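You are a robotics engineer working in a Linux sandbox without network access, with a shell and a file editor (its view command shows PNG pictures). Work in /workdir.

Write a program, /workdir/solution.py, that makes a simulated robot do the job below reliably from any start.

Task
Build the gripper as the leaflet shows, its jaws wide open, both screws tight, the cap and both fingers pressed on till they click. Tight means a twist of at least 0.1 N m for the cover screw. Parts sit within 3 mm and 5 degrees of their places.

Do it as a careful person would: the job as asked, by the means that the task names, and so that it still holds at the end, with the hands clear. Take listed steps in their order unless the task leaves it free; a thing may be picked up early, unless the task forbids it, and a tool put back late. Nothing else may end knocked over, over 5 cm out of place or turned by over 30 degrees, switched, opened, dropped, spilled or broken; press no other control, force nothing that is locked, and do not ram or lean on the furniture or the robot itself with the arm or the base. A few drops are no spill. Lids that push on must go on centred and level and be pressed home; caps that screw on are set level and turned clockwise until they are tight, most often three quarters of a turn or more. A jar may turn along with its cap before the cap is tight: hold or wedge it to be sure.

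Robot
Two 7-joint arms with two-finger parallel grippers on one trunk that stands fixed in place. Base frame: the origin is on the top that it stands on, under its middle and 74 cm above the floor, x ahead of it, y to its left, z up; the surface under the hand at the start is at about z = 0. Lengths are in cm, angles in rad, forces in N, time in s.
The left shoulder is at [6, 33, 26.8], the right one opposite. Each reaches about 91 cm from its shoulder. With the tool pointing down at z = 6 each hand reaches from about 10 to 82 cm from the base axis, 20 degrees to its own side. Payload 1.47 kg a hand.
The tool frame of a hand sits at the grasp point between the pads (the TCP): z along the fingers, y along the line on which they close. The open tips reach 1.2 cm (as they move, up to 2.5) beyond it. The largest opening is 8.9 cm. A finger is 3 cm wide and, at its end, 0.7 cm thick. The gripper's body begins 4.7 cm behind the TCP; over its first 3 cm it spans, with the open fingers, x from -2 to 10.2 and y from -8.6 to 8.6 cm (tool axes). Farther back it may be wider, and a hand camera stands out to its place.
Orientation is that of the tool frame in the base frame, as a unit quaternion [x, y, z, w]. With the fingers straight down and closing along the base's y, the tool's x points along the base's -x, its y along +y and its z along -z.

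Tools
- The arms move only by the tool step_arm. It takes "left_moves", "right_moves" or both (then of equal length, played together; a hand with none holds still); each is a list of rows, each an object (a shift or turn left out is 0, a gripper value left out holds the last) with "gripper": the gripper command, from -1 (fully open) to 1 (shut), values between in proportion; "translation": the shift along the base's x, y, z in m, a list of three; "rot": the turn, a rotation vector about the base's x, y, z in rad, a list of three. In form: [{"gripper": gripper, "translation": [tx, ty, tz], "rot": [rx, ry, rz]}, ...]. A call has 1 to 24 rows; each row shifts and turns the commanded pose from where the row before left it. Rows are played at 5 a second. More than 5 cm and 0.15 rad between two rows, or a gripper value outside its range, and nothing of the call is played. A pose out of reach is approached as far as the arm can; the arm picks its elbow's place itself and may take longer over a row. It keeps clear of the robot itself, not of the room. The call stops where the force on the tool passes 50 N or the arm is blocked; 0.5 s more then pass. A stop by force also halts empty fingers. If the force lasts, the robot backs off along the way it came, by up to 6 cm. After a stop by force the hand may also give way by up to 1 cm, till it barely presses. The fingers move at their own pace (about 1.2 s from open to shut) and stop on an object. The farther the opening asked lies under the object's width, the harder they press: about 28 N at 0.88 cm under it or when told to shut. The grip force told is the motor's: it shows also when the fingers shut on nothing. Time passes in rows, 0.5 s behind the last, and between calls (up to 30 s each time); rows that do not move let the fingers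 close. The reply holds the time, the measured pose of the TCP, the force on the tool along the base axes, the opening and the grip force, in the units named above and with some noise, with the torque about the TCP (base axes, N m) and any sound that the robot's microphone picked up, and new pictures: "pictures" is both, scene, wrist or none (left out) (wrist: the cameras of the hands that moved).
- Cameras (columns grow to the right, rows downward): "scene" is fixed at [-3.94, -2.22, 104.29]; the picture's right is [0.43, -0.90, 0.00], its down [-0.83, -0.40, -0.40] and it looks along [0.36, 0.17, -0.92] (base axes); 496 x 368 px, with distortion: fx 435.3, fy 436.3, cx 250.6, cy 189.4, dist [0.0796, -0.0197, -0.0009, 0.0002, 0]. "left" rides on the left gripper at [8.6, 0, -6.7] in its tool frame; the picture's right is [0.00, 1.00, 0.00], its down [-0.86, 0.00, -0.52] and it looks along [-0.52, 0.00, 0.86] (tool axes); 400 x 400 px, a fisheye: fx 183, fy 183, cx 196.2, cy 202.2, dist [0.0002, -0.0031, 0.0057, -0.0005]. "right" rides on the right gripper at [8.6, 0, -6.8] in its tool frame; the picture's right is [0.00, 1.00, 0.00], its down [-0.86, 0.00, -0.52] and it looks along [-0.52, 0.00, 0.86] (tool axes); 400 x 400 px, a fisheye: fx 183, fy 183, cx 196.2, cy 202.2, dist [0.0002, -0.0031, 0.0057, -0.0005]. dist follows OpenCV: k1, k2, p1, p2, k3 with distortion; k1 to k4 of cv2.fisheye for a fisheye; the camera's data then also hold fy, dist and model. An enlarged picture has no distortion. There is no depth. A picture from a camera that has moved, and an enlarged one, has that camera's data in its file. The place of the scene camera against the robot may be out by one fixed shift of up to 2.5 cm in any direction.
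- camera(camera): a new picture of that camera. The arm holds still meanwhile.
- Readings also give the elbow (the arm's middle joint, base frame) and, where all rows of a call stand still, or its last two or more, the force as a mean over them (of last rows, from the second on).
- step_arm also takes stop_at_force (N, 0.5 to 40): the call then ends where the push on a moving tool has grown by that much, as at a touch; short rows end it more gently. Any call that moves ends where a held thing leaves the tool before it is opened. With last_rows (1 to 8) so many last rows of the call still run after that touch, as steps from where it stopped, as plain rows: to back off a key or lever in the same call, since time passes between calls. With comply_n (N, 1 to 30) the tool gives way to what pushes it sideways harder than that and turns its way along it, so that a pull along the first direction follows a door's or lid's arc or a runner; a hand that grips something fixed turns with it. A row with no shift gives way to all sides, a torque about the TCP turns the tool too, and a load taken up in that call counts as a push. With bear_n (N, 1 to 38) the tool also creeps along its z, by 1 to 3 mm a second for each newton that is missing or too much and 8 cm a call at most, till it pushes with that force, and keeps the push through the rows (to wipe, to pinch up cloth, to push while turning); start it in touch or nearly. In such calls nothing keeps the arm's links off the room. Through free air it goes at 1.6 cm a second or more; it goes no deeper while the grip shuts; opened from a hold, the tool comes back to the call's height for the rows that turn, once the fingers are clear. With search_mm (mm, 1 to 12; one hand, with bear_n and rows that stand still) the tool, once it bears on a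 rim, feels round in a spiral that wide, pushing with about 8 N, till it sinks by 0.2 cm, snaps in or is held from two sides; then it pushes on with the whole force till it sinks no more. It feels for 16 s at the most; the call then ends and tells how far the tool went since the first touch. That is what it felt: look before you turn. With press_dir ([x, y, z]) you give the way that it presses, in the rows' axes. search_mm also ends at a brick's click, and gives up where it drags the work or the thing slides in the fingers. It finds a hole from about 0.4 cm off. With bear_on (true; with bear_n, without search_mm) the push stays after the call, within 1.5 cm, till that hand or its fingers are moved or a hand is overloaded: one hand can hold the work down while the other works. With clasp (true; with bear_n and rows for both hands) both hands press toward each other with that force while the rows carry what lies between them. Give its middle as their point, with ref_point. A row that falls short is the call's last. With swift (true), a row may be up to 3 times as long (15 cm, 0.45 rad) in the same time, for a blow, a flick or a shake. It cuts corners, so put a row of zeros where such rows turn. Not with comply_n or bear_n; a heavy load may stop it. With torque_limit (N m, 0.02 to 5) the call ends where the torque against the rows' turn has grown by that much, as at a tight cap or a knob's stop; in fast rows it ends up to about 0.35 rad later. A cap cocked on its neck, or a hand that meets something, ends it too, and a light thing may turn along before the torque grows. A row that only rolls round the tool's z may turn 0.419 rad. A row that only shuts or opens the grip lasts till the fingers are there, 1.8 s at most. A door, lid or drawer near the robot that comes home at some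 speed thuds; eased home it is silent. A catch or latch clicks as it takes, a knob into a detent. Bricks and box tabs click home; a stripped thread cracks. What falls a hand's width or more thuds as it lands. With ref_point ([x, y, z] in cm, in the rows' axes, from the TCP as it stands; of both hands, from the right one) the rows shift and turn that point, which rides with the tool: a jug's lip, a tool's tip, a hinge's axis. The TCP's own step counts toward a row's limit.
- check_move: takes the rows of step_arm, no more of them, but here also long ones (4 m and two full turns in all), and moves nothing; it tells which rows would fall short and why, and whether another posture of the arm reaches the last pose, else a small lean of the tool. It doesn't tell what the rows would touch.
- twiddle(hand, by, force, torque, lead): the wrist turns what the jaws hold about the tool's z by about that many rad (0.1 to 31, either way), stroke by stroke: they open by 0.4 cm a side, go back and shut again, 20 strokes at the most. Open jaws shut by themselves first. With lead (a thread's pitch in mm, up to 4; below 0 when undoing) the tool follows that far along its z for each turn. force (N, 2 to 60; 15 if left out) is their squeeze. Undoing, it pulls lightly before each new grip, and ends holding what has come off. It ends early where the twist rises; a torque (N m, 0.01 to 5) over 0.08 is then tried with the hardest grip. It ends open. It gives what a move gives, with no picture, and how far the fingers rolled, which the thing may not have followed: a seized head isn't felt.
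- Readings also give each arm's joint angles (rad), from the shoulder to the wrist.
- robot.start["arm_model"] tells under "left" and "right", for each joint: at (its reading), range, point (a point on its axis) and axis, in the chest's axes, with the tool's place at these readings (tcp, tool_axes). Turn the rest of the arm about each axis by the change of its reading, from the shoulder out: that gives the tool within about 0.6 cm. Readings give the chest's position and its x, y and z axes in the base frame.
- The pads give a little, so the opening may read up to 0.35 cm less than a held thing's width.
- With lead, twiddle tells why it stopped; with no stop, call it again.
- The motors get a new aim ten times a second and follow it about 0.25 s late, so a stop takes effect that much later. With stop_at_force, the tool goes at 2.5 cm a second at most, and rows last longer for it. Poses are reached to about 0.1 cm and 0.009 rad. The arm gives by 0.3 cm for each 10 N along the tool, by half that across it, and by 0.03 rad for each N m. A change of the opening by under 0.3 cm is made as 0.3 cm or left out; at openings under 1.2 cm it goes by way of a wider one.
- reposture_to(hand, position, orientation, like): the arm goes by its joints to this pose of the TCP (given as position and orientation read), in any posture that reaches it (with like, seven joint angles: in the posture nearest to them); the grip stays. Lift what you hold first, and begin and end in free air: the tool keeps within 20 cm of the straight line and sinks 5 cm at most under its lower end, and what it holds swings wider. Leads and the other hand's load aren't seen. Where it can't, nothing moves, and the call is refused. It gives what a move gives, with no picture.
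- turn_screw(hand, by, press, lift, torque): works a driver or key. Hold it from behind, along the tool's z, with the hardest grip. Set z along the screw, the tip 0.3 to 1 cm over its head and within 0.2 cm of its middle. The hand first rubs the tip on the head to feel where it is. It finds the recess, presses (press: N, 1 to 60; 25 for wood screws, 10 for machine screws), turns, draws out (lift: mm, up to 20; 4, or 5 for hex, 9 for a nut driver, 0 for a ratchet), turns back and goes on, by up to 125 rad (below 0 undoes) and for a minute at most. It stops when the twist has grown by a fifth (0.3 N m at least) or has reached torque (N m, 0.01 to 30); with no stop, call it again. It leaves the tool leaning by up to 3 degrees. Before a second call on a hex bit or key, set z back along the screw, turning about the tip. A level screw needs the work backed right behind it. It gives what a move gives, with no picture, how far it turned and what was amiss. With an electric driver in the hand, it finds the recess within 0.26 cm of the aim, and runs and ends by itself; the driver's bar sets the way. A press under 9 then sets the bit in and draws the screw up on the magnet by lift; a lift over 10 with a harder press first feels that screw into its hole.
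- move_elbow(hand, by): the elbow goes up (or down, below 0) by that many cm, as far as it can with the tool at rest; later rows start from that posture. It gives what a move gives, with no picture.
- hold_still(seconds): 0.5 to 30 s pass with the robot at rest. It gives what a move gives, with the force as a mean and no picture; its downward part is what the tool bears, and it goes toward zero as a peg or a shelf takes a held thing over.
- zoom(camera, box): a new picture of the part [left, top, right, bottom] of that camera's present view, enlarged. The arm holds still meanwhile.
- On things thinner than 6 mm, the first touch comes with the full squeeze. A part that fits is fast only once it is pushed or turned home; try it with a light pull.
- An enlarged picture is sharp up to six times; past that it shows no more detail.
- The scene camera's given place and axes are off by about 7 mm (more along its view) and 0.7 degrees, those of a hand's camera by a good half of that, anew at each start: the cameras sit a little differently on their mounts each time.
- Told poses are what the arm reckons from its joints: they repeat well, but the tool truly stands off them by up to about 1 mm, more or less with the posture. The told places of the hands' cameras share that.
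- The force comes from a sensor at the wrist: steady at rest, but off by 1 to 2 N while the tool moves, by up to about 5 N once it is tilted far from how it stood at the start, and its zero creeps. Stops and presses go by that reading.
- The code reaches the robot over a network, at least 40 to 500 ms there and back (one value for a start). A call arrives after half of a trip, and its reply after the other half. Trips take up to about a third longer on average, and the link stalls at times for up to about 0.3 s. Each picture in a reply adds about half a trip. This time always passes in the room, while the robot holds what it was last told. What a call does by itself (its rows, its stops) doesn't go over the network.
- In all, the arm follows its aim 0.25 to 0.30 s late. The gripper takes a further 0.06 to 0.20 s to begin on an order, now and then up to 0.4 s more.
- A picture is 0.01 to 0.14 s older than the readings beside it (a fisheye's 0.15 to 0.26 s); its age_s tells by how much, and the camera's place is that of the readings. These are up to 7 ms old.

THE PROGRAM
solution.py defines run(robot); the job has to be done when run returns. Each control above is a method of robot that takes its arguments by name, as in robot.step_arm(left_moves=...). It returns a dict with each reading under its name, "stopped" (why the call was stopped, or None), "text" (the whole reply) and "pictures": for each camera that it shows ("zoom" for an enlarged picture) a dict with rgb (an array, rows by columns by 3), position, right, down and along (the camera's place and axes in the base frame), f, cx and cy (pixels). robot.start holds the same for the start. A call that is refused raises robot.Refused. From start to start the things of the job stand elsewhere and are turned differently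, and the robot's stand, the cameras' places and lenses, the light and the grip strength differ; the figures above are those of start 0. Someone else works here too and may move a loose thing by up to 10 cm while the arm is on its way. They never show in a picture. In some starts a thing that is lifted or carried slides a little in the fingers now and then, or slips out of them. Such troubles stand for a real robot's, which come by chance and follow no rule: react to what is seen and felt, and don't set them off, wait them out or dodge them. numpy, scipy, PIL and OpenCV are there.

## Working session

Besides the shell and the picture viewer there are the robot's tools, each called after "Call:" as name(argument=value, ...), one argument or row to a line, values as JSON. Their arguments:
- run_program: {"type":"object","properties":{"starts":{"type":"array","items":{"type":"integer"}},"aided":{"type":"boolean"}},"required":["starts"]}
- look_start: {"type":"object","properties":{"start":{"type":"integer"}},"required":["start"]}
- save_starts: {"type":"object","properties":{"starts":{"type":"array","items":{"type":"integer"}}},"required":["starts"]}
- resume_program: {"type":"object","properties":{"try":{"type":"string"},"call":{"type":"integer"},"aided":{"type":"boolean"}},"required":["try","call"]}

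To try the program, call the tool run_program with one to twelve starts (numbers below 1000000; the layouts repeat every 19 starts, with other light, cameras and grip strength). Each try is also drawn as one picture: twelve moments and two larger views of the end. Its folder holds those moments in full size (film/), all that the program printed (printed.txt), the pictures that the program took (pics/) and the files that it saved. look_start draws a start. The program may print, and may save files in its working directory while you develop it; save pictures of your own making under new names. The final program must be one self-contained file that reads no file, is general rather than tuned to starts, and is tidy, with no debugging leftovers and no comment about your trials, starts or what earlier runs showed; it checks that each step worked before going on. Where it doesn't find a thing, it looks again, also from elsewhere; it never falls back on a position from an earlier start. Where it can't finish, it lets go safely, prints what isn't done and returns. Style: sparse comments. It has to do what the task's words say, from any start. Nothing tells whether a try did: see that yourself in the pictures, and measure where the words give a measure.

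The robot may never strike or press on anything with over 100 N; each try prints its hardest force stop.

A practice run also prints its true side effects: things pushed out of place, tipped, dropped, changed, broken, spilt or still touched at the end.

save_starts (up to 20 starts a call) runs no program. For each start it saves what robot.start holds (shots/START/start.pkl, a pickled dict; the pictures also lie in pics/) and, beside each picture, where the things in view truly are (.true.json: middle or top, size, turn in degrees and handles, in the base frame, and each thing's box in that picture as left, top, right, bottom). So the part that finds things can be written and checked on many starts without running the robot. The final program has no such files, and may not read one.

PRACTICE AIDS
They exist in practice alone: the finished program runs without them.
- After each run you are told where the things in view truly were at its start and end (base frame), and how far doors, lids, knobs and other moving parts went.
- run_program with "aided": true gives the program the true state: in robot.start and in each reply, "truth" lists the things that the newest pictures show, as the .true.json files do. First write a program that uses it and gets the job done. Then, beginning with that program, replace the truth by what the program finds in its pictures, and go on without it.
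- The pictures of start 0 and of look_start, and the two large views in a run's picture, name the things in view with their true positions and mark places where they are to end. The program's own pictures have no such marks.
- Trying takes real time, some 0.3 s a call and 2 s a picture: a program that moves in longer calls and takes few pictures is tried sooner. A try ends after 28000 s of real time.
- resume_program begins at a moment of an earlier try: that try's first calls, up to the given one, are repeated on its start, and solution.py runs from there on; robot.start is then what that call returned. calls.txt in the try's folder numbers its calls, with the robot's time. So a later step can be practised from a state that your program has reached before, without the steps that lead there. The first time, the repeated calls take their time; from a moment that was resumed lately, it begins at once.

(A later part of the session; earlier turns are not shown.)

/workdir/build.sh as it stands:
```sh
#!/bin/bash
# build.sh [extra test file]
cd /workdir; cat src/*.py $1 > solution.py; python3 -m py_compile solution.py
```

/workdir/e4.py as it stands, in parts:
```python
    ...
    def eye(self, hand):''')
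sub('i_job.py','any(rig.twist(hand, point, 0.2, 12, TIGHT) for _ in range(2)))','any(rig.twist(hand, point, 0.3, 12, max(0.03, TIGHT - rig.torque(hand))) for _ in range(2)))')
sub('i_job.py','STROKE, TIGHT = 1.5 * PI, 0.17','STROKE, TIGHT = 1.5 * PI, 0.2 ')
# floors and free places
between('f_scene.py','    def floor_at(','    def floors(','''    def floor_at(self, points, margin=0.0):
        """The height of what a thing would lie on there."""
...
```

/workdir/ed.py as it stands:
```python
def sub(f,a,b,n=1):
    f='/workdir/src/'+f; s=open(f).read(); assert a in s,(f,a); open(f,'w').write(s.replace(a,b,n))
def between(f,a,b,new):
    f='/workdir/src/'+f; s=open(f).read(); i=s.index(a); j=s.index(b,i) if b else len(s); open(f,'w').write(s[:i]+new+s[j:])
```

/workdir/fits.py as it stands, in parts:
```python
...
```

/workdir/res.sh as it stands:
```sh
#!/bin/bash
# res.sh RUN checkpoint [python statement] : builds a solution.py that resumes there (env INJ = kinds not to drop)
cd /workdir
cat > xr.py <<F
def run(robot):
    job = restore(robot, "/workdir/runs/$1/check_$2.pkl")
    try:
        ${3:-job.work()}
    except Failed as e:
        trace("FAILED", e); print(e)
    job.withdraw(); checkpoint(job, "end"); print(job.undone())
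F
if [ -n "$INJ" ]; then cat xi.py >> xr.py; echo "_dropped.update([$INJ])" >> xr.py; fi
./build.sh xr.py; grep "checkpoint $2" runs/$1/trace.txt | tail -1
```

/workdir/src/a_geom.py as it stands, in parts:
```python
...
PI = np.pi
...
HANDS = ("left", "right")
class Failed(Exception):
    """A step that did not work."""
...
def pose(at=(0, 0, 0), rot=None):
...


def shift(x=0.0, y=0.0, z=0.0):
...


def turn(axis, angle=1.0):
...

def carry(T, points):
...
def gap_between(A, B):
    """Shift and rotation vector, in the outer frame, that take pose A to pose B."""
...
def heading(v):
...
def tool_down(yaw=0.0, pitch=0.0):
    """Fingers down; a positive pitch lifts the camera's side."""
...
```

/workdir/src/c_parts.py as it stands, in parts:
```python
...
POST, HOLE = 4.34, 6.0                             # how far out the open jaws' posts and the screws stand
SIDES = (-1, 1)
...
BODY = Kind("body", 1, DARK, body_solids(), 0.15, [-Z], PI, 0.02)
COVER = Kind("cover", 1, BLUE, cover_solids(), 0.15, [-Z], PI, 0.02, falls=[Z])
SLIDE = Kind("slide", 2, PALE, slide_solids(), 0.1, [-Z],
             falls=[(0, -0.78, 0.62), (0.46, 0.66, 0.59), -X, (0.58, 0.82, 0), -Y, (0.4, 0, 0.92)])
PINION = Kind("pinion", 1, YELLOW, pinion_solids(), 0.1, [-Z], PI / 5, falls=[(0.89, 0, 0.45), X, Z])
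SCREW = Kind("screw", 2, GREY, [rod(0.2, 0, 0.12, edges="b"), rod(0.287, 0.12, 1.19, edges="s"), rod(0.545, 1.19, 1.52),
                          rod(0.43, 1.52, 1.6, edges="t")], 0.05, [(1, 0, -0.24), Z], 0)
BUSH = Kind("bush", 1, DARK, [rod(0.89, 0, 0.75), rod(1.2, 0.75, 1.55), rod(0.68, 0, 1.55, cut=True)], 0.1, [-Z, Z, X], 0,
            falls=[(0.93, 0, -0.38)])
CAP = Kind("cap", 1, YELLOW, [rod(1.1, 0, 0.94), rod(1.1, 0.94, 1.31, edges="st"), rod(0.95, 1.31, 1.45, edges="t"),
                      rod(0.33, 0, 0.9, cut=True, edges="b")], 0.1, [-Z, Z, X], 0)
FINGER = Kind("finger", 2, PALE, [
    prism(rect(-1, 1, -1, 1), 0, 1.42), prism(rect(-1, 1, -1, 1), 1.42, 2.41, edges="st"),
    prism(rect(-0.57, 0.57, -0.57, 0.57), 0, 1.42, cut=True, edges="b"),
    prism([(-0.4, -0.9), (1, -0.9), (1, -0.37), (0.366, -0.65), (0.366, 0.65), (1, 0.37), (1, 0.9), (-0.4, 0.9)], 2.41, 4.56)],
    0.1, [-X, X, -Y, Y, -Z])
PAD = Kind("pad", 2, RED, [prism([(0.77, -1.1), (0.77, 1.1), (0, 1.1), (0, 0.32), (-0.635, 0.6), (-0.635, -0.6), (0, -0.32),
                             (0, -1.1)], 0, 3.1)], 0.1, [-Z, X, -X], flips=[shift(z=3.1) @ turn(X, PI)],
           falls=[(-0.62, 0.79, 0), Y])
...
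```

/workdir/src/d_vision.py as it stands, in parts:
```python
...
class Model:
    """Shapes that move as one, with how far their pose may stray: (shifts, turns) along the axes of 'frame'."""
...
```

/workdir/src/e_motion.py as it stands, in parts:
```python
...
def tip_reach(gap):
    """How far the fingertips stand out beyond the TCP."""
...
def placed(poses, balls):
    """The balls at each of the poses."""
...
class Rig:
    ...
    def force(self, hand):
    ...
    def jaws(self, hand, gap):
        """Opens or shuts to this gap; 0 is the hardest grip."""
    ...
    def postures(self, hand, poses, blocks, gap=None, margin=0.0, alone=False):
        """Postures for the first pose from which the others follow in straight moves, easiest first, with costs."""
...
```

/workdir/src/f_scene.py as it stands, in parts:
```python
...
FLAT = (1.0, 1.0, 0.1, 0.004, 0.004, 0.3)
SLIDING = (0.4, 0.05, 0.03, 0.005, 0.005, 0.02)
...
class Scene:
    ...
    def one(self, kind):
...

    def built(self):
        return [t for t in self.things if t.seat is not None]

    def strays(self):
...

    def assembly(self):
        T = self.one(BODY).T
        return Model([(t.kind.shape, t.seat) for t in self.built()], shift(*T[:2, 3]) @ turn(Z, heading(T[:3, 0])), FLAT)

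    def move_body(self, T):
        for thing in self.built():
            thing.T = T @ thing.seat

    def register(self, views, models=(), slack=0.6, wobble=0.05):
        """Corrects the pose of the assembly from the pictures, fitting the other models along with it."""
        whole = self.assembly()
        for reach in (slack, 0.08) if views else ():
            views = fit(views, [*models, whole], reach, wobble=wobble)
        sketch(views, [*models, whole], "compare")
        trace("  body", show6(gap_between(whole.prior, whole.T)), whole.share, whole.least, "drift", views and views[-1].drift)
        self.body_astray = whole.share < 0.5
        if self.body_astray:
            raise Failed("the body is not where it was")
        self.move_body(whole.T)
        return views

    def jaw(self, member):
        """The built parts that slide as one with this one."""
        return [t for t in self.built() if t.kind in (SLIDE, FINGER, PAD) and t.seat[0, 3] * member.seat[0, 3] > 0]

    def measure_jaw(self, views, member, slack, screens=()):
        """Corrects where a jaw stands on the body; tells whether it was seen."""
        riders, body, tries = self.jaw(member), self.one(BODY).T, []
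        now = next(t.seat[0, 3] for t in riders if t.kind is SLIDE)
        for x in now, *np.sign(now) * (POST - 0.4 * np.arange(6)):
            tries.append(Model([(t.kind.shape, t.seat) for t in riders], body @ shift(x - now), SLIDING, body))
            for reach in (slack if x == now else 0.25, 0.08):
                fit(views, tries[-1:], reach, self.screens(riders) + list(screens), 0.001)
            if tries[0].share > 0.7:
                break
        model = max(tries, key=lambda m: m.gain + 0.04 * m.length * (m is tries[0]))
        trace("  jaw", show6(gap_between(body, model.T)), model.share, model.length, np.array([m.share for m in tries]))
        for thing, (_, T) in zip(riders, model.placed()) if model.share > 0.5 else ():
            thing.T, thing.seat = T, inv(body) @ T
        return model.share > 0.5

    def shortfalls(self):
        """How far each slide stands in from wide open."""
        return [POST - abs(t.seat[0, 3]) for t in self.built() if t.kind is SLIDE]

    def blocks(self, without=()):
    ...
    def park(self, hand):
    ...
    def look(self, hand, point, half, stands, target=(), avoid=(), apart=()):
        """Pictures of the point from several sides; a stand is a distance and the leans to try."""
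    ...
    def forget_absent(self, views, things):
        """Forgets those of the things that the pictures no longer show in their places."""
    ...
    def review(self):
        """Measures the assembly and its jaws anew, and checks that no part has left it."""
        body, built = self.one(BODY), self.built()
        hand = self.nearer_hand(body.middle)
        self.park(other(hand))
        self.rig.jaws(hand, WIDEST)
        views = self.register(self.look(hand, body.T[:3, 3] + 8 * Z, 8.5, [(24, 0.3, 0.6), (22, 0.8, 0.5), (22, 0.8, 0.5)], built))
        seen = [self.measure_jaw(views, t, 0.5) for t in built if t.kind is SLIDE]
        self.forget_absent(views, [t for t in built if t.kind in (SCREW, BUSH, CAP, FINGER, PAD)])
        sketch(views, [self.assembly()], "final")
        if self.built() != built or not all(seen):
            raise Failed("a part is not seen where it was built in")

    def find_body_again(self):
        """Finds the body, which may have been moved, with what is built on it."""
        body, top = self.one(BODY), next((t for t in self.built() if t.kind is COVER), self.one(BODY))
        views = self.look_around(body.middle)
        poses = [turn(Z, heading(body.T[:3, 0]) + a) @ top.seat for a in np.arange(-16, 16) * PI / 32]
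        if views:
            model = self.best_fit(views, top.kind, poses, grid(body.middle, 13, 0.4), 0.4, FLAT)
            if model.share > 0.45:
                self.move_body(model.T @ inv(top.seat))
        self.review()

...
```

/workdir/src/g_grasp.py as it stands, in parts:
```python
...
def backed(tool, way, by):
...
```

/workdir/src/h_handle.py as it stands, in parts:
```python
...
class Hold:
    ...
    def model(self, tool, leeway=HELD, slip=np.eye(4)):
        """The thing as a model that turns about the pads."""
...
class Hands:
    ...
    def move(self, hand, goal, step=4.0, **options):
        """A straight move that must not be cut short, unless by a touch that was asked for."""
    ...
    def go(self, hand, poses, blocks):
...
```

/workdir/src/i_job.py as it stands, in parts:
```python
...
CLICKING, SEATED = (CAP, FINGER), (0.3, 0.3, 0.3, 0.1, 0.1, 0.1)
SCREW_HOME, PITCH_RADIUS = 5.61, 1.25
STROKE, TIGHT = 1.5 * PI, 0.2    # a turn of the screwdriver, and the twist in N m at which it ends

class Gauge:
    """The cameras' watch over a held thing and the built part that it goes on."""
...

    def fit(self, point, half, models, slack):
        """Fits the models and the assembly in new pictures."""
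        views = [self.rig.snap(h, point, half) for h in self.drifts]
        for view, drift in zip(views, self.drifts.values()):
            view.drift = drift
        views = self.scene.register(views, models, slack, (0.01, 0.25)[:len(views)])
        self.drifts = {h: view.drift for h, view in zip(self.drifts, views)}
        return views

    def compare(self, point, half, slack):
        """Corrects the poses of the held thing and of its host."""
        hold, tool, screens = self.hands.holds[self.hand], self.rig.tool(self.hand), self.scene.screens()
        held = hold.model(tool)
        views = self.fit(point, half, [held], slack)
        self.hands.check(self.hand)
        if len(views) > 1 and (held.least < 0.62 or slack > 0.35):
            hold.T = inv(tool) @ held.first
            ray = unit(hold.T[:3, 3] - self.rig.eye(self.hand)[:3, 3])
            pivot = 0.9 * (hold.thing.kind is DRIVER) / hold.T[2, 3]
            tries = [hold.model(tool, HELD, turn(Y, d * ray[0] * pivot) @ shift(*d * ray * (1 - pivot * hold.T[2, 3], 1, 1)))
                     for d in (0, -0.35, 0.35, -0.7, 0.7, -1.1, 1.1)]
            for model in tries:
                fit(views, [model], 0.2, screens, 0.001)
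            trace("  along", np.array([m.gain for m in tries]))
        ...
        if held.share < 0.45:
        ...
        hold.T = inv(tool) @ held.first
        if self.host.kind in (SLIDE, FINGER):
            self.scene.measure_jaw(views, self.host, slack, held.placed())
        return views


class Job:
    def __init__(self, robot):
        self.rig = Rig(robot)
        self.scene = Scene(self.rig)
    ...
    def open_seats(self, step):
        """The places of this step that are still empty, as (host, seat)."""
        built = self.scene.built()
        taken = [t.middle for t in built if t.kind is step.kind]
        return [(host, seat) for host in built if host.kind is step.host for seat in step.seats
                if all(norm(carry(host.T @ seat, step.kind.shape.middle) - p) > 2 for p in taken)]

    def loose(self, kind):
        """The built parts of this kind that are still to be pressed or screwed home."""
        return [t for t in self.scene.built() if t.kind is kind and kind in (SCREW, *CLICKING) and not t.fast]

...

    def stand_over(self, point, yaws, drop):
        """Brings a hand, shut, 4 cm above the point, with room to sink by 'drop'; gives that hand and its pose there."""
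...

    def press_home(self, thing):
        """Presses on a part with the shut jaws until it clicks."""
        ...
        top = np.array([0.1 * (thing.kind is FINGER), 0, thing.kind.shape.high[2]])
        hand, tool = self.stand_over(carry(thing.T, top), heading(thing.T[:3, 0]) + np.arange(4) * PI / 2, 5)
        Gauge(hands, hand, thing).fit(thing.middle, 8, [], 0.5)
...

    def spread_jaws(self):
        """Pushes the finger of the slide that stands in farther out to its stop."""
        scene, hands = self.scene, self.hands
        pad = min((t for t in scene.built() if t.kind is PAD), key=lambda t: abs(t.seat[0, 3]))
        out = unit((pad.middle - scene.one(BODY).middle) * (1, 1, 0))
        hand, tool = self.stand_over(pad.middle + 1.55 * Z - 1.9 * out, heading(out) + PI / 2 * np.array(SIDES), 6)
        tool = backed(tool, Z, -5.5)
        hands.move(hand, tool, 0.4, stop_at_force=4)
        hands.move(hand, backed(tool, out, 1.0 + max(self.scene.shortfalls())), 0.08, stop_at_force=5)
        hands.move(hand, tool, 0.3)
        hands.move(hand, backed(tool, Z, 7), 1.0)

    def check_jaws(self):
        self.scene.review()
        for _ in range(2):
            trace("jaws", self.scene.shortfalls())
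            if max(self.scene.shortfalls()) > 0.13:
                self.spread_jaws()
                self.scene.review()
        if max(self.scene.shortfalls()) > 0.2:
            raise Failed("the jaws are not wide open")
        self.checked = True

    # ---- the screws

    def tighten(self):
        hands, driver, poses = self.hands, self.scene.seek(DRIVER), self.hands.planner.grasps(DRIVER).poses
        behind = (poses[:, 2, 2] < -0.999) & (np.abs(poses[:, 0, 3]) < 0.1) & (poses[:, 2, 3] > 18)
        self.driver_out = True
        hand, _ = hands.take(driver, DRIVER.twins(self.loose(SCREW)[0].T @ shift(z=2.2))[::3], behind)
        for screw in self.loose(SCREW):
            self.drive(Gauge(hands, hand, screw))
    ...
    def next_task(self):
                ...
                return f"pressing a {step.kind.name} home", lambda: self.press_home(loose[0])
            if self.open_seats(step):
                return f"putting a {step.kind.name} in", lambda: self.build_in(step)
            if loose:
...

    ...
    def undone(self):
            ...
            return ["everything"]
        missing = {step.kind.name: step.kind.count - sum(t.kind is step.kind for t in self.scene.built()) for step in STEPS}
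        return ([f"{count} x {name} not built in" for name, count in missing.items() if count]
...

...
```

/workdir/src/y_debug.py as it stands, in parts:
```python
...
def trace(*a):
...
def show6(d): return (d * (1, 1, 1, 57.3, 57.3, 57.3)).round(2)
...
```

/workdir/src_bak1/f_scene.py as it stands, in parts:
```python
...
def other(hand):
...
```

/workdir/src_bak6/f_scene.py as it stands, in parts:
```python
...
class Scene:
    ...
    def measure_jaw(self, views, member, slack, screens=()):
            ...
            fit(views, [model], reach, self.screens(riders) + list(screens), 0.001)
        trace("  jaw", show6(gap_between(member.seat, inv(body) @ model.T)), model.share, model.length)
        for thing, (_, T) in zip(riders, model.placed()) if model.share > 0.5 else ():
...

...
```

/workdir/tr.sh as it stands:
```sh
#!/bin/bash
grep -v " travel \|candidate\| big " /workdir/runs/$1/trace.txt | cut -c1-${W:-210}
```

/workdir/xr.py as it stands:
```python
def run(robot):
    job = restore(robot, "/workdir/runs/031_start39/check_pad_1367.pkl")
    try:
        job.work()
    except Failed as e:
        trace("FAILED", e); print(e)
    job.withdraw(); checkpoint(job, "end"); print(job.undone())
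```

```bash
cd /workdir && cat > e5.py <<'EOF'
from ed import *
sub('f_scene.py','Model([(t.kind.shape, t.seat) for t in riders], body @ shift(x - now), SLIDING, body))','Model(members, body @ shift(x - now) @ member.seat, SLIDING, body))')
sub('f_scene.py','''        now = next(t.seat[0, 3] for t in riders if t.kind is SLIDE)
''','''        now = next(t.seat[0, 3] for t in riders if t.kind is SLIDE)
        members = [(t.kind.shape, inv(member.seat) @ t.seat) for t in riders]
''')
sub('f_scene.py','m.gain + 0.04 * m.length * (m is tries[0])','m.gain + 4 * (m is tries[0])')
sub('f_scene.py','show6(gap_between(body, model.T)), model.share','show6(gap_between(member.seat, inv(body) @ model.T)), model.share')
sub('i_job.py','''            self.scene.measure_jaw(views, self.host, slack, held.placed())
''','''            self.scene.measure_jaw(views, self.host, slack, held.placed())
        elif hold.thing.kind is PINION:
            for slide in [t for t in self.scene.built() if t.kind is SLIDE]:
                self.scene.measure_jaw(views, slide, slack, held.placed())
            if max(self.scene.shortfalls()) > 1.3 * AJAR:
                raise Failed("a slide has moved")
''')
sub('i_job.py','SCREW_HOME, PITCH_RADIUS = 5.61, 1.25','SCREW_HOME, PITCH_RADIUS = 5.61, 1.25\nAJAR = 0.18                      # a slide that stands in by more is not wide open')
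between('i_job.py','    def stand_over(','    def press_home(','''    def stand_over(self, point, yaws, gap):
        """Brings a hand's fingertips 4 cm above the point; gives that hand and its pose there."""
        rig, scene, ranked = self.rig, self.scene, []
        for hand, yaw in itertools.product(HANDS, yaws):
            tool = shift(*point + (4 + tip_reach(gap)) * Z) @ tool_down(yaw)
            found = rig.postures(hand, [tool, backed(tool, Z, -5)], scene.blocks(), gap, alone=True)
            ranked += [(cost + 0.1 * norm(point - rig.arms[hand].foot), hand, tool) for cost, _ in found[:1]]
        if not ranked:
            raise Failed("no hand reaches the gripper")
        _, hand, tool = min(ranked, key=lambda r: r[0])
        scene.park(other(hand))
        rig.jaws(hand, gap)
        self.hands.go(hand, [tool, backed(tool, Z, -5)], scene.blocks())
        return hand, tool

''')
sub('i_job.py','heading(thing.T[:3, 0]) + np.arange(4) * PI / 2, 5)','heading(thing.T[:3, 0]) + np.arange(4) * PI / 2, 0)')
between('i_job.py','    def spread_jaws(','    # ---- the screws','''    def spread_jaws(self):
        """Opens a hand between the pads, or between the posts of the bare slides, until both stand at their stops."""
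        rig, hands, body = self.rig, self.hands, self.scene.one(BODY)
        top, inner, gap = (12.47, POST - 1.8, 0.0) if any(t.kind is PAD for t in self.scene.built()) else (8.3, POST - 0.5, 1.6)
        hand, tool = self.stand_over(carry(body.T, top * Z), heading(body.T[:3, 0]) + PI / 2 * np.array(SIDES), gap)
        Gauge(hands, hand, body).fit(carry(body.T, 8 * Z), 8, [], 0.5)

        def tips_in(gap):
            return pose(carry(body.T, (top - 0.6 + tip_reach(gap)) * Z), tool[:3, :3])

        hands.move(hand, backed(tips_in(gap), Z, 1.6), 0.8)
        if not hands.move(hand, tips_in(gap), 0.15, stop_at_force=3):
            for gap in 2 * inner - 1.35 - np.array([2.2, 1.0, 0.4, 0]):
                hands.move(hand, tips_in(gap), 0.3)
                rig.jaws(hand, gap)
                trace("  spread", gap, rig.gap(hand), rig.force(hand), rig.state[hand + "_finger_force"])
            rig.jaws(hand, gap - 0.8)
        hands.move(hand, backed(rig.aim[hand], Z, 5), 0.8)
        self.scene.review()

    def check_jaws(self):
        self.scene.review()
        for _ in range(2):
            trace("jaws", self.scene.shortfalls())
            if max(self.scene.shortfalls()) > AJAR:
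                self.spread_jaws()
        if max(self.scene.shortfalls()) > 1.3 * AJAR:
            raise Failed("the jaws are not wide open")
        self.checked = True

''')
sub('i_job.py','''            if self.open_seats(step):
''','''            if self.open_seats(step) and step.kind is PINION and max(self.scene.shortfalls()) > AJAR:
                return "opening the jaws", self.spread_jaws
            if self.open_seats(step):
''')
EOF
python3 e5.py && ./build.sh && grep checkpoint runs/034_start31/trace.txt | cut -c1-80 | head -12; grep checkpoint runs/034_start25/trace.txt | grep checking | head -3; W=150 ./tr.sh 034_start31 | sed -n '/checkpoint pinion/,/checkpoint cover/p' | grep -v "  body" | head -60
```

```text
c77 v38 t103 cpu28 checkpoint slide_77
c117 v50 t187 cpu33 checkpoint slide_117
c158 v62 t250 cpu38 checkpoint pinion_158
c181 v66 t293 cpu42 checkpoint pinion_181
c231 v77 t380 cpu50 checkpoint looking_231
c244 v82 t398 cpu51 checkpoint pinion_244
c334 v107 t564 cpu63 checkpoint pinion_334
c415 v132 t739 cpu72 checkpoint looking_415
c430 v137 t761 cpu74 checkpoint pinion_430
c506 v162 t899 cpu83 checkpoint pinion_506
c604 v190 t1098 cpu99 checkpoint pinion_604
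c698 v217 t1276 cpu113 checkpoint looking_698
c1602 v520 t2586 cpu339 checkpoint checking_1602
c1643 v529 t2655 cpu347 checkpoint checking_1643
c1680 v538 t2715 cpu353 checkpoint checking_1680
c158 v62 t250 cpu38 checkpoint pinion_158
c168 v65 t265 cpu39 identify pinion 0.72/52.4 0.72/52.3 0.21/-14.4 0.25/-10.4 0.19/-17.4
c168 v65 t265 cpu39 inspect right pinion 3 [ 18.33 -30.02  -0.03  27.39   0.26] True [ 18.33 -30.02  -0.03  27.36   0.07] low -0.03 0.72 0.75
c168 v65 t265 cpu41 pick right pinion cost 1.98 grasp [  0.05  -0.     4.21 180.   150.  ] tool [ 18.29 -30.04   4.18  27.36 149.93]
c171 v66 t273 cpu42 last look [ 0.02 -0.03  0.01 -0.09  0.03  0.02] 0.66 49.31
c173 v66 t278 cpu42 down [ 0.04  0.02 -0.04  0.31 -0.   -0.26] [-0.2  0.1 -0.3]
c175 v66 t281 cpu42 closed right pinion gap 1.22 width 1.20 [-0.4  0.1 -0.3]
c179 v66 t288 cpu42   reply reposture_to {'stopped': 'stopped (right hand): the held thing left the tool; the commanded pose is now the measured one',
c179 v66 t288 cpu42 RETRY a thing left the jaws
c181 v66 t293 cpu42 checkpoint pinion_181
c198 v71 t321 cpu45 identify pinion 0.67/44.4 0.67/45.5 0.21/-15.9 0.22/-14.0 0.19/-17.3 0.67/44.5
c198 v71 t321 cpu45 inspect left pinion 3 [33.62  6.27  0.08  4.46  0.7 ] True [33.61  6.27  0.09  4.45  0.09] low 0.08 0.67 0.78
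c198 v71 t321 cpu47 pick left pinion cost 1.69 grasp [  1.1  -0.    3.9  -0.  180. ] tool [  33.35    5.19    3.98 -103.55  179.91]
c203 v72 t332 cpu47 last look [ 0.01  0.    0.01 -0.12  0.06  0.18] 0.60 50.61
c205 v72 t337 cpu47 down [ 0.04  0.05  0.02 -0.08  0.19  0.14] [-0.4  0.   0. ]
c207 v72 t340 cpu47 closed left pinion gap 1.22 width 1.20 [-0.3 -0.1  0.4]
c213 v73 t348 cpu48 held 1 [ 1.01  0.1  -0.06 -0.16 26.89 -2.65] 0.72 22.31 15
c214 v74 t348 cpu48 compare [-0.04 -0.01  0.05 -0.17 -0.09 -0.37] 0.75 0.75 22.81
c219 v76 t356 cpu48 RETRY the body is not where it was
c226 v77 t370 cpu50 held 1 [-0.1  -0.16  0.03  0.08  0.96  1.12] 0.66 21.31 36
c231 v77 t380 cpu50 checkpoint looking_231
c244 v82 t398 cpu51   jaw [-0.01 -0.03  0.03  0.08  0.08  0.12] 0.52 151.11
c244 v82 t398 cpu51   jaw [-0.28 -0.    0.01  0.23  0.07  0.98] 0.77 183.31
c244 v82 t398 cpu51 checkpoint pinion_244
c251 v85 t408 cpu53 identify pinion 0.67/46.6 0.67/46.2 0.20/-16.9 0.23/-12.9 0.15/-21.2 0.66/46.3
c251 v85 t408 cpu53 inspect left pinion 3 [ 28.13  30.8    0.95 -25.18   0.54] True [ 28.13  30.79   0.96 -25.13   0.07] low 0.96 0.67 0.64
c251 v85 t408 cpu55 pick left pinion cost 1.53 grasp [  0.06  -0.     4.19 180.   165.  ] tool [ 28.09  30.74   5.15  46.88 165.06]
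c255 v86 t418 cpu55 last look [-0.02  0.03 -0.01  0.04 -0.01 -0.32] 0.64 50.31
c257 v86 t423 cpu55 down [ 0.03  0.05 -0.03 -0.31  0.08  0.07] [-0.7  0.6  0.1]
c259 v86 t426 cpu55 closed left pinion gap 1.22 width 1.20 [-0.7  0.7  0.3]
c263 v87 t431 cpu55 held 1 [-0.11 -0.14  0.12 -0.08  0.75  0.14] 0.68 36.81 1
c264 v88 t431 cpu55 compare [-0.07  0.01  0.   -0.06  0.26  0.14] 0.76 0.76 36.21
c275 v88 t451 cpu56 refused right [ 0.71 -1.97 -0.38  1.93 -0.05  1.06 -0.16] glided [-0.97  1.11 -0.85 -0.12  1.41  0.86 -0.84]
c281 v90 t464 cpu60   along [29.12 29.12 17.41  3.12 11.54  4.1   5.94]
c281 v90 t464 cpu60 compare [-0.    0.    0.    0.03 -0.1  -0.03] 0.70 0.69 78.81
c284 v92 t467 cpu60 compare [-0.02 -0.02  0.07  0.04  0.11  0.09] 0.67 0.66 77.91
c287 v92 t478 cpu60   reply step_arm {'stopped': "stopped in row 9 (left hand): touch"}
c287 v92 t478 cpu60   descent left 1.05 [-0.02  0.02 -1.05 -0.15 -0.14 -0.21] [ 0.5 -0.1  1. ]
c294 v96 t485 cpu61 compare [ 0.02  0.01  0.02 -0.01  0.34 -0.3 ] 0.64 0.64 81.31
c297 v96 t495 cpu61   reply step_arm {'stopped': "stopped in row 10 (left hand): touch"}
c297 v96 t495 cpu61   descent left 1.04 [-0.02  0.04 -1.04 -0.13  0.15 -5.25] [-0.1  0.1  0.9]
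c304 v100 t503 cpu61 compare [ 0.03  0.02 -0.01  0.13  0.19  0.26] 0.67 0.66 78.01
c307 v100 t514 cpu61   reply step_arm {'stopped': "stopped in row 10 (left hand): touch"}
c307 v100 t514 cpu61   descent left 1.02 [-0.01 -0.02 -1.02  0.52 -0.19  5.64] [0.1 0.  1.2]
c314 v104 t523 cpu61 compare [-0.01 -0.02 -0.02 -0.16  0.36 -0.99] 0.65 0.64 80.41
c317 v104 t534 cpu61   reply step_arm {'stopped': "stopped in row 9 (left hand): touch"}
c317 v104 t534 cpu61   descent left 1.06 [ -0.06   0.01  -1.06  -0.1    0.03 -11.61] [-0.5  0.4  1. ]
c321 v106 t539 cpu61 RETRY the pinion does not go in
c329 v107 t553 cpu63 held 1 [-0.05  0.15 -0.01 -0.09 -1.72  0.23] 0.65 36.61 36
c334 v107 t564 cpu63 checkpoint pinion_334
c342 v110 t575 cpu65 identify pinion 0.69/48.6 0.69/47.2 0.22/-15.1 0.22/-15.2 0.17/-19.0 0.69/47.2
c342 v110 t575 cpu65 inspect left pinion 3 [ 28.02  31.02   0.96 108.42   0.25] True [ 28.02  31.02   0.96 108.44   0.07] low 0.96 0.69 0.62
c342 v110 t575 cpu68 pick left pinion cost 2.22 grasp [ -0.06   0.     4.19 180.   165.  ] tool [  27.97   30.98    5.14 -143.54  165.06]
c347 v111 t588 cpu68 last look [-0.02  0.01  0.01  0.05 -0.07  0.15] 0.69 40.41
c349 v111 t593 cpu68 down [ 0.02 -0.02  0.05 -0.18  0.31  0.08] [-0.4  0.6  0.5]
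c351 v111 t596 cpu68 closed left pinion gap 1.22 width 1.20 [-0.6  0.6  0.5]
c355 v112 t600 cpu69 held 1 [-0.14  0.19  0.2   0.32  1.87 -1.13] 0.61 21.21 36
c356 v113 t600 cpu69 compare [-0.04  0.02  0.03 -0.18 -0.23  0.36] 0.60 0.60 21.31
c361 v115 t609 cpu70   along [21.14 21.28 21.18  1.85 12.32  2.53 -1.26]
c361 v115 t609 cpu70 compare [-0.   -0.   -0.    0.07 -0.22  0.11] 0.67 0.64 61.41
```

```bash
cd /workdir && ./res.sh 034_start31 looking_231
```

```text
c231 v77 t380 cpu50 checkpoint looking_231
```

Call:
resume_program(
  try="034_start31",
  call=231,
)

```text
start 31: the program ran to its end; ended at 819 s after 297 calls; force stops 0; side effects: none; picture: runs/036_start31/film.png
truly, at the start (base frame, cm): gripper body middle [35.5, 13.6, 4.4], turned -83.0 degrees; toothed slide middle [26.4, 40.9, 2.6], turned -89.0 degrees; red finger pad middle [39.1, 50.8, 1.6], turned -109.0 degrees; toothed slide middle [34.3, 29.1, 2.6], turned -167.0 degrees; red finger pad middle [20.8, 14.7, 1.6], turned -59.0 degrees; brass pinion middle [18.3, -30.0, 1.3], turned 99.0 degrees; blue slotted cover middle [35.3, -13.5, 1.3], turned -90.0 degrees; flanged bush middle [21.2, -20.2, 0.8], turned -76.0 degrees; gripper finger middle [33.9, 45.1, 1.9], turned 76.0 degrees; gripper finger middle [40.9, 27.9, 1.9], turned 93.0 degrees; yellow shaft cap middle [11.8, -6.1, 0.7], turned 26.0 degrees; cover screw middle [20.9, 7.0, 0.4], turned 91.0 degrees; cover screw middle [40.0, -33.7, 0.4], turned 67.0 degrees; jaw board middle [33.5, 35.6, 0.5], turned -89.0 degrees; cross screwdriver middle [44.3, -16.5, 2.4], turned -90.0 degrees; gripper leaflet middle [63.0, 6.1, 13.3], turned -89.0 degrees
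truly, at the end (base frame, cm): gripper body middle [35.3, 13.7, 4.4], turned -86.0 degrees; toothed slide middle [35.1, 15.5, 6.7], turned -86.0 degrees; red finger pad middle [39.1, 50.8, 1.6], turned -109.0 degrees; toothed slide middle [35.3, 11.9, 6.7], turned 96.0 degrees; red finger pad middle [20.8, 14.7, 1.6], turned -59.0 degrees; brass pinion middle [28.1, 30.7, 2.2], turned 155.0 degrees; blue slotted cover middle [35.3, -13.5, 1.3], turned -90.0 degrees; flanged bush middle [21.2, -20.2, 0.8], turned -76.0 degrees; gripper finger middle [33.9, 45.1, 1.9], turned 76.0 degrees; gripper finger middle [40.9, 27.9, 1.9], turned 93.0 degrees; yellow shaft cap middle [11.8, -6.1, 0.7], turned 26.0 degrees; cover screw middle [20.9, 7.0, 0.4], turned 91.0 degrees; cover screw middle [40.0, -33.7, 0.4], turned 67.0 degrees
opening the jaws does not succeed
['1 x pinion not built in', '1 x cover not built in', '2 x screw not built in', '1 x bush not built in', '1 x cap not built in', '2 x finger not built in', '2 x pad not built in', 'jaws not seen to be wide open']
```

```bash
cd /workdir && W=170 ./tr.sh 036_start31 | head -50
```

```text
c231 v77 t380 cpu1 checkpoint looking_231
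c244 v82 t398 cpu2   body [ 0.07  0.02  0.06  0.09 -0.21  0.12] 0.64 0.61 drift [ 0.04 -0.02  0.01]
c244 v82 t398 cpu3   jaw [ 0.79  0.01  0.02  0.13 -0.09 -0.37] 0.80 176.01 [0.5  0.5  0.8  0.8  0.41 0.44 0.43]
c244 v82 t398 cpu3   jaw [-0.3  -0.    0.02  0.02 -0.06  0.91] 0.81 160.91 [0.81]
c244 v82 t398 cpu3 checkpoint opening_244
c247 v83 t405 cpu4   body [-0.06  0.01  0.05 -0.04 -0.06 -0.06] 0.77 0.77 drift [ 0. -0. -0.]
c251 v83 t412 cpu4   spread 4.13 4.06 [-0.4  0.   0.2] 0.00
c253 v83 t414 cpu4   spread 5.33 5.28 [-0.3  0.   0. ] 0.00
c255 v83 t416 cpu4   spread 5.93 5.89 [-0.2 -0.2  0.1] 0.10
c257 v83 t419 cpu4   spread 6.33 6.27 [-0.1 -0.8  0.5] 0.00
c267 v86 t434 cpu4   body [ 0.01  0.18  0.06 -0.01 -0.29 -0.13] 0.56 0.54 drift [ 0.01 -0.08  0.04]
c267 v86 t434 cpu5   jaw [-0.9  -0.03  0.04  0.21  0.16  2.2 ] 0.76 170.71 [0.43 0.76 0.43 0.43 0.41 0.41 0.39]
c267 v86 t434 cpu6   jaw [ 0.    0.01  0.01  0.12  0.03 -1.01] 0.77 172.51 [0.77]
c267 v86 t434 cpu6 checkpoint opening_267
c270 v87 t440 cpu6   body [ 0.03  0.04  0.06 -0.03 -0.17 -0.04] 0.64 0.64 drift [-0. -0. -0.]
c274 v87 t448 cpu6   spread 4.13 4.16 [-0.3 -0.1  0. ] 0.10
c276 v87 t450 cpu6   spread 5.33 5.38 [-0.2 -0.2  0.1] 0.00
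c278 v87 t452 cpu6   spread 5.93 5.95 [-0.1 -0.4  0.3] 0.00
c280 v87 t455 cpu6   spread 6.33 6.37 [-0.2 -0.4  0.2] 0.00
c291 v90 t471 cpu6   body [-0.1   0.01  0.27  0.01 -0.16 -0.36] 0.60 0.55 drift [ 0.11 -0.03 -0.05]
c291 v90 t471 cpu7   jaw [-0.04 -0.    0.   -0.22  0.1   0.14] 0.77 171.71 [0.77]
c291 v90 t471 cpu7   jaw [ 0.05  0.01 -0.   -0.13 -0.05  0.19] 0.79 175.41 [0.79]
c291 v90 t471 cpu7 checkpoint opening_291
c294 v91 t476 cpu7   body [-0.04  0.05  0.16 -0.22 -0.08 -0.01] 0.64 0.64 drift [ 0. -0. -0.]
c298 v91 t483 cpu7   spread 4.13 4.13 [-0.1 -0.2 -0.2] 0.10
c300 v91 t485 cpu7   spread 5.33 5.31 [-0.2 -0.3  0.1] 0.10
c302 v91 t488 cpu7   spread 5.93 5.92 [ 0.1 -0.4  0.2] 0.10
c304 v91 t490 cpu7   spread 6.33 6.34 [-0.1 -0.2  0.1] 0.10
c314 v94 t503 cpu8   body [ 0.13  0.02  0.17  0.14 -0.23  0.17] 0.63 0.62 drift [-0.05 -0.03 -0.08]
c314 v94 t503 cpu8   jaw [-0.02  0.01 -0.    0.14  0.09  0.09] 0.78 170.81 [0.78]
c314 v94 t503 cpu8   jaw [ 0.02 -0.01  0.01  0.1  -0.   -0.19] 0.76 176.61 [0.76]
c314 v94 t503 cpu8 checkpoint opening_314
c317 v95 t508 cpu8   body [ 0.05 -0.02  0.1   0.05 -0.16  0.01] 0.62 0.62 drift [-0.  0. -0.]
c321 v95 t516 cpu8   spread 4.13 4.06 [-0.5  0.1  0.2] 0.20
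c323 v95 t518 cpu8   spread 5.33 5.28 [-0.3  0.   0.2] 0.10
c325 v95 t520 cpu8   spread 5.93 5.89 [-0.3 -0.4  0.4] 0.10
c327 v95 t522 cpu8   spread 6.33 6.27 [-0.5 -0.1  0.3] 0.00
c338 v98 t537 cpu9   body [-0.09 -0.01  0.11 -0.01 -0.23  0.1 ] 0.64 0.60 drift [ 0.01 -0.02 -0.01]
c338 v98 t537 cpu9   jaw [-0.    0.01 -0.01 -0.27 -0.14 -0.22] 0.79 171.71 [0.79]
c338 v98 t537 cpu9   jaw [ 0.01  0.01  0.   -0.15 -0.05 -0.05] 0.79 177.31 [0.79]
c338 v98 t537 cpu9 checkpoint opening_338
c341 v99 t542 cpu10   body [-0.1   0.03  0.12 -0.09  0.03  0.05] 0.66 0.66 drift [ 0. -0. -0.]
c345 v99 t550 cpu10   spread 4.13 4.13 [-0.1 -0.2 -0.1] 0.00
c347 v99 t552 cpu10   spread 5.33 5.31 [0.  0.  0.3] 0.10
c349 v99 t554 cpu10   spread 5.93 5.92 [-0.1 -0.5  0.3] 0.20
c351 v99 t557 cpu10   spread 6.33 6.34 [-0.1 -0.3  0.3] 0.10
c361 v102 t571 cpu10   body [ 0.15 -0.01  0.07 -0.01 -0.24  0.07] 0.65 0.62 drift [-0.   -0.01  0.01]
c361 v102 t571 cpu11   jaw [-0.01  0.01 -0.    0.15 -0.01  0.02] 0.78 169.81 [0.78]
c361 v102 t571 cpu11   jaw [ 0.01 -0.01  0.01  0.08 -0.01  0.01] 0.76 176.31 [0.76]
c361 v102 t571 cpu11 checkpoint opening_361
```

```bash
cd /workdir && C=3 S=1.4 python3 fits.py runs/036_start31 final 84 90
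```

```text
6
```

View /workdir/v/a.png

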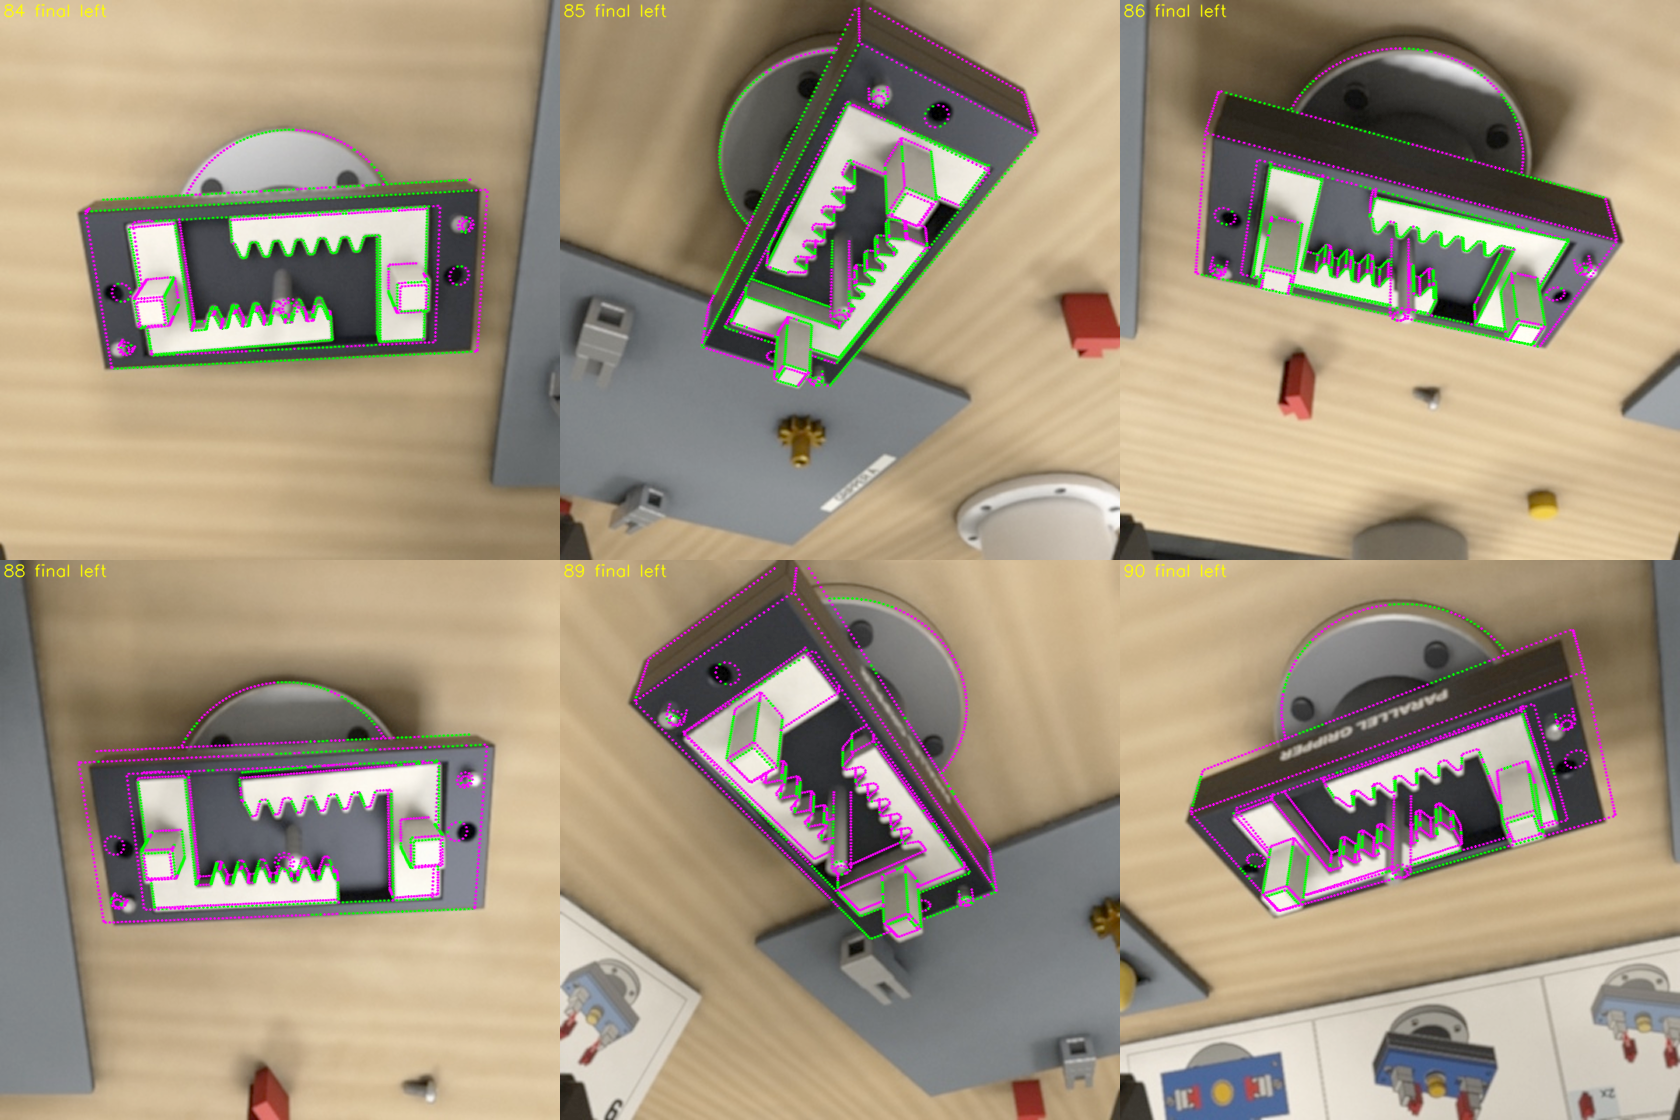

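```bash
cd /workdir && cat > e6.py <<'EOF'
from ed import *
between('f_scene.py','    def assembly(','    def move_body(','''    def assembly(self, without=()):
        T = self.one(BODY).T
        return Model([(t.kind.shape, t.seat) for t in self.built() if t not in without], shift(*T[:2, 3]) @ turn(Z, heading(T[:3, 0])), FLAT)

''')
sub('f_scene.py','''    def built(self):
        return [t for t in self.things if t.seat is not None]
''','''    def built(self, *kinds):
        return [t for t in self.things if t.seat is not None and (not kinds or t.kind in kinds)]
''')
sub('f_scene.py','''slack=0.6, wobble=0.05):
        """Corrects the pose of the assembly from the pictures, fitting the other models along with it."""
        whole = self.assembly()
        for reach in (slack, 0.08) if views else ():
            views = fit(views, [*models, whole], reach, wobble=wobble)
''','''slack=0.6, wobble=0.05, unsure=()):
        """Corrects the pose of the assembly by all but its unsure parts, fitting the other models along with it."""
        whole = self.assembly(unsure)
        for reach in (slack, 0.08) if views else ():
            views = fit(views, [*models, whole], reach, [(t.kind.shape, t.T) for t in unsure], wobble)
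''')
sub('f_scene.py','[t for t in self.built() if t.kind in (SLIDE, FINGER, PAD) and t.seat[0, 3] * member.seat[0, 3] > 0]','[t for t in self.built(SLIDE, FINGER, PAD) if t.seat[0, 3] * member.seat[0, 3] > 0]')
sub('f_scene.py','for t in self.built() if t.kind is SLIDE]','for t in self.built(SLIDE)]')
sub('f_scene.py','''        views = self.register(self.look(hand, body.T[:3, 3] + 8 * Z, 8.5, [(24, 0.3, 0.6), (22, 0.8, 0.5), (22, 0.8, 0.5)], built))
        seen = [self.measure_jaw(views, t, 0.5) for t in built if t.kind is SLIDE]
        self.forget_absent(views, [t for t in built if t.kind in (SCREW, BUSH, CAP, FINGER, PAD)])
''','''        views = self.look(hand, body.T[:3, 3] + 8 * Z, 8.5, [(24, 0.3, 0.6), (22, 0.8, 0.5), (22, 0.8, 0.5)], built)
        views = self.register(views, unsure=self.built(SLIDE, PINION, FINGER, PAD))
        seen = [self.measure_jaw(views, t, 0.5) for t in self.built(SLIDE)]
        self.forget_absent(views, self.built(SCREW, BUSH, CAP, FINGER, PAD))
''')
sub('f_scene.py','body, top = self.one(BODY), next((t for t in self.built() if t.kind is COVER), self.one(BODY))','body, top = self.one(BODY), (self.built(COVER) or self.built(BODY))[0]')
sub('i_job.py','def fit(self, point, half, models, slack):','def fit(self, point, half, models, slack, unsure=()):')
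sub('i_job.py','(0.01, 0.25)[:len(views)])','(0.01, 0.25)[:len(views)], unsure)')
sub('i_job.py','''        held = hold.model(tool)
        views = self.fit(point, half, [held], slack)
''','''        held, slides = hold.model(tool), self.scene.built(SLIDE) * (hold.thing.kind is PINION and half > 6)
        views = self.fit(point, half, [held], slack, slides)
''')
between('i_job.py','        if self.host.kind in (SLIDE, FINGER):\n            self.scene.measure_jaw','        return views\n\n\nclass Job','''        for member in [self.host] if self.host.kind in (SLIDE, FINGER) else slides:
            self.scene.measure_jaw(views, member, slack, held.placed())
        if slides and len(views) > 1 and max(self.scene.shortfalls()) > 1.3 * AJAR:
            raise Failed("a slide has moved")
''')
sub('i_job.py','if any(t.kind is PAD for t in self.scene.built()) else','if self.scene.built(PAD) else')
sub('i_job.py','[t for t in self.scene.built() if t.kind is kind and kind in (SCREW, *CLICKING) and not t.fast]','[t for t in self.scene.built(kind) if kind in (SCREW, *CLICKING) and not t.fast]')
between('i_job.py','        built = self.scene.built()\n        taken','                if all(norm(carry','''        taken = [t.middle for t in self.scene.built(step.kind)]
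        return [(host, seat) for host in self.scene.built(step.host) for seat in step.seats
''')
sub('i_job.py','step.kind.count - sum(t.kind is step.kind for t in self.scene.built())','step.kind.count - len(self.scene.built(step.kind))')
EOF
python3 e6.py && ./res.sh 034_start31 looking_231
```

```text
c231 v77 t380 cpu50 checkpoint looking_231
```

Call:
resume_program(
  try="034_start31",
  call=231,
)

```text
start 31: the program crashed; ended at 524 s after 88 calls; force stops 0; side effects: gp pinion is still touched; picture: runs/037_start31/film.png
truly, at the start (base frame, cm): gripper body middle [35.5, 13.6, 4.4], turned -83.0 degrees; toothed slide middle [26.4, 40.9, 2.6], turned -89.0 degrees; red finger pad middle [39.1, 50.8, 1.6], turned -109.0 degrees; toothed slide middle [34.3, 29.1, 2.6], turned -167.0 degrees; red finger pad middle [20.8, 14.7, 1.6], turned -59.0 degrees; brass pinion middle [18.3, -30.0, 1.3], turned 99.0 degrees; blue slotted cover middle [35.3, -13.5, 1.3], turned -90.0 degrees; flanged bush middle [21.2, -20.2, 0.8], turned -76.0 degrees; gripper finger middle [33.9, 45.1, 1.9], turned 76.0 degrees; gripper finger middle [40.9, 27.9, 1.9], turned 93.0 degrees; yellow shaft cap middle [11.8, -6.1, 0.7], turned 26.0 degrees; cover screw middle [20.9, 7.0, 0.4], turned 91.0 degrees; cover screw middle [40.0, -33.7, 0.4], turned 67.0 degrees; jaw board middle [33.5, 35.6, 0.5], turned -89.0 degrees; cross screwdriver middle [44.3, -16.5, 2.4], turned -90.0 degrees; gripper leaflet middle [63.0, 6.1, 13.3], turned -89.0 degrees
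truly, at the end (base frame, cm): gripper body middle [35.3, 13.7, 4.4], turned -86.0 degrees; toothed slide middle [35.1, 15.5, 6.7], turned -86.0 degrees; red finger pad middle [39.1, 50.8, 1.6], turned -109.0 degrees; toothed slide middle [35.3, 11.9, 6.7], turned 96.0 degrees; red finger pad middle [20.8, 14.7, 1.6], turned -59.0 degrees; brass pinion middle [35.3, 13.6, 10.6], turned 94.0 degrees; blue slotted cover middle [35.3, -13.5, 1.3], turned -90.0 degrees; flanged bush middle [21.2, -20.2, 0.8], turned -76.0 degrees; gripper finger middle [33.9, 45.1, 1.9], turned 75.0 degrees; gripper finger middle [40.9, 27.9, 1.9], turned 93.0 degrees; yellow shaft cap middle [11.8, -6.1, 0.7], turned 26.0 degrees; cover screw middle [20.9, 7.0, 0.4], turned 91.0 degrees; cover screw middle [40.0, -33.7, 0.4], turned 67.0 degrees; gripper leaflet middle [63.0, 6.1, 13.3], turned -89.0 degrees; jaw board middle [33.5, 35.6, 0.5], turned -89.0 degrees; cross screwdriver middle [44.3, -16.5, 2.4], turned -90.0 degrees
While putting a pinion in: a thing left the jaws.
Traceback (most recent call last):
  File "solution.py", line 2500, in run
    job.work()
    ~~~~~~~~^^
  File "solution.py", line 2408, in work
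    task[1]()
    ~~~~~~~^^
  File "solution.py", line 2386, in <lambda>
    return f"putting a {step.kind.name} in", lambda: self.build_in(step)
                                                     ~~~~~~~~~~~~~^^^^^^
  File "solution.py", line 2153, in build_in
    self.insert(gauge, step, seat)
    ~~~~~~~~~~~^^^^^^^^^^^^^^^^^^^
  File "solution.py", line 2195, in insert
    gauge.compare(mouth(), near, 0.3)
    ~~~~~~~~~~~~~^^^^^^^^^^^^^^^^^^^^
  File "solution.py", line 2103, in compare
    held, slides = hold.model(tool), self.scene.built(SLIDE) * (hold.thing.kind is PINION and half > 6)
                                     ~~~~~~~~~~~~~~~~~~~~~~~~^~~~~~~~~~~~~~~~~~~~~~~~~~~~~~~~~~~~~~~~~~
TypeError: can't multiply sequence by non-int of type 'numpy.bool'
```

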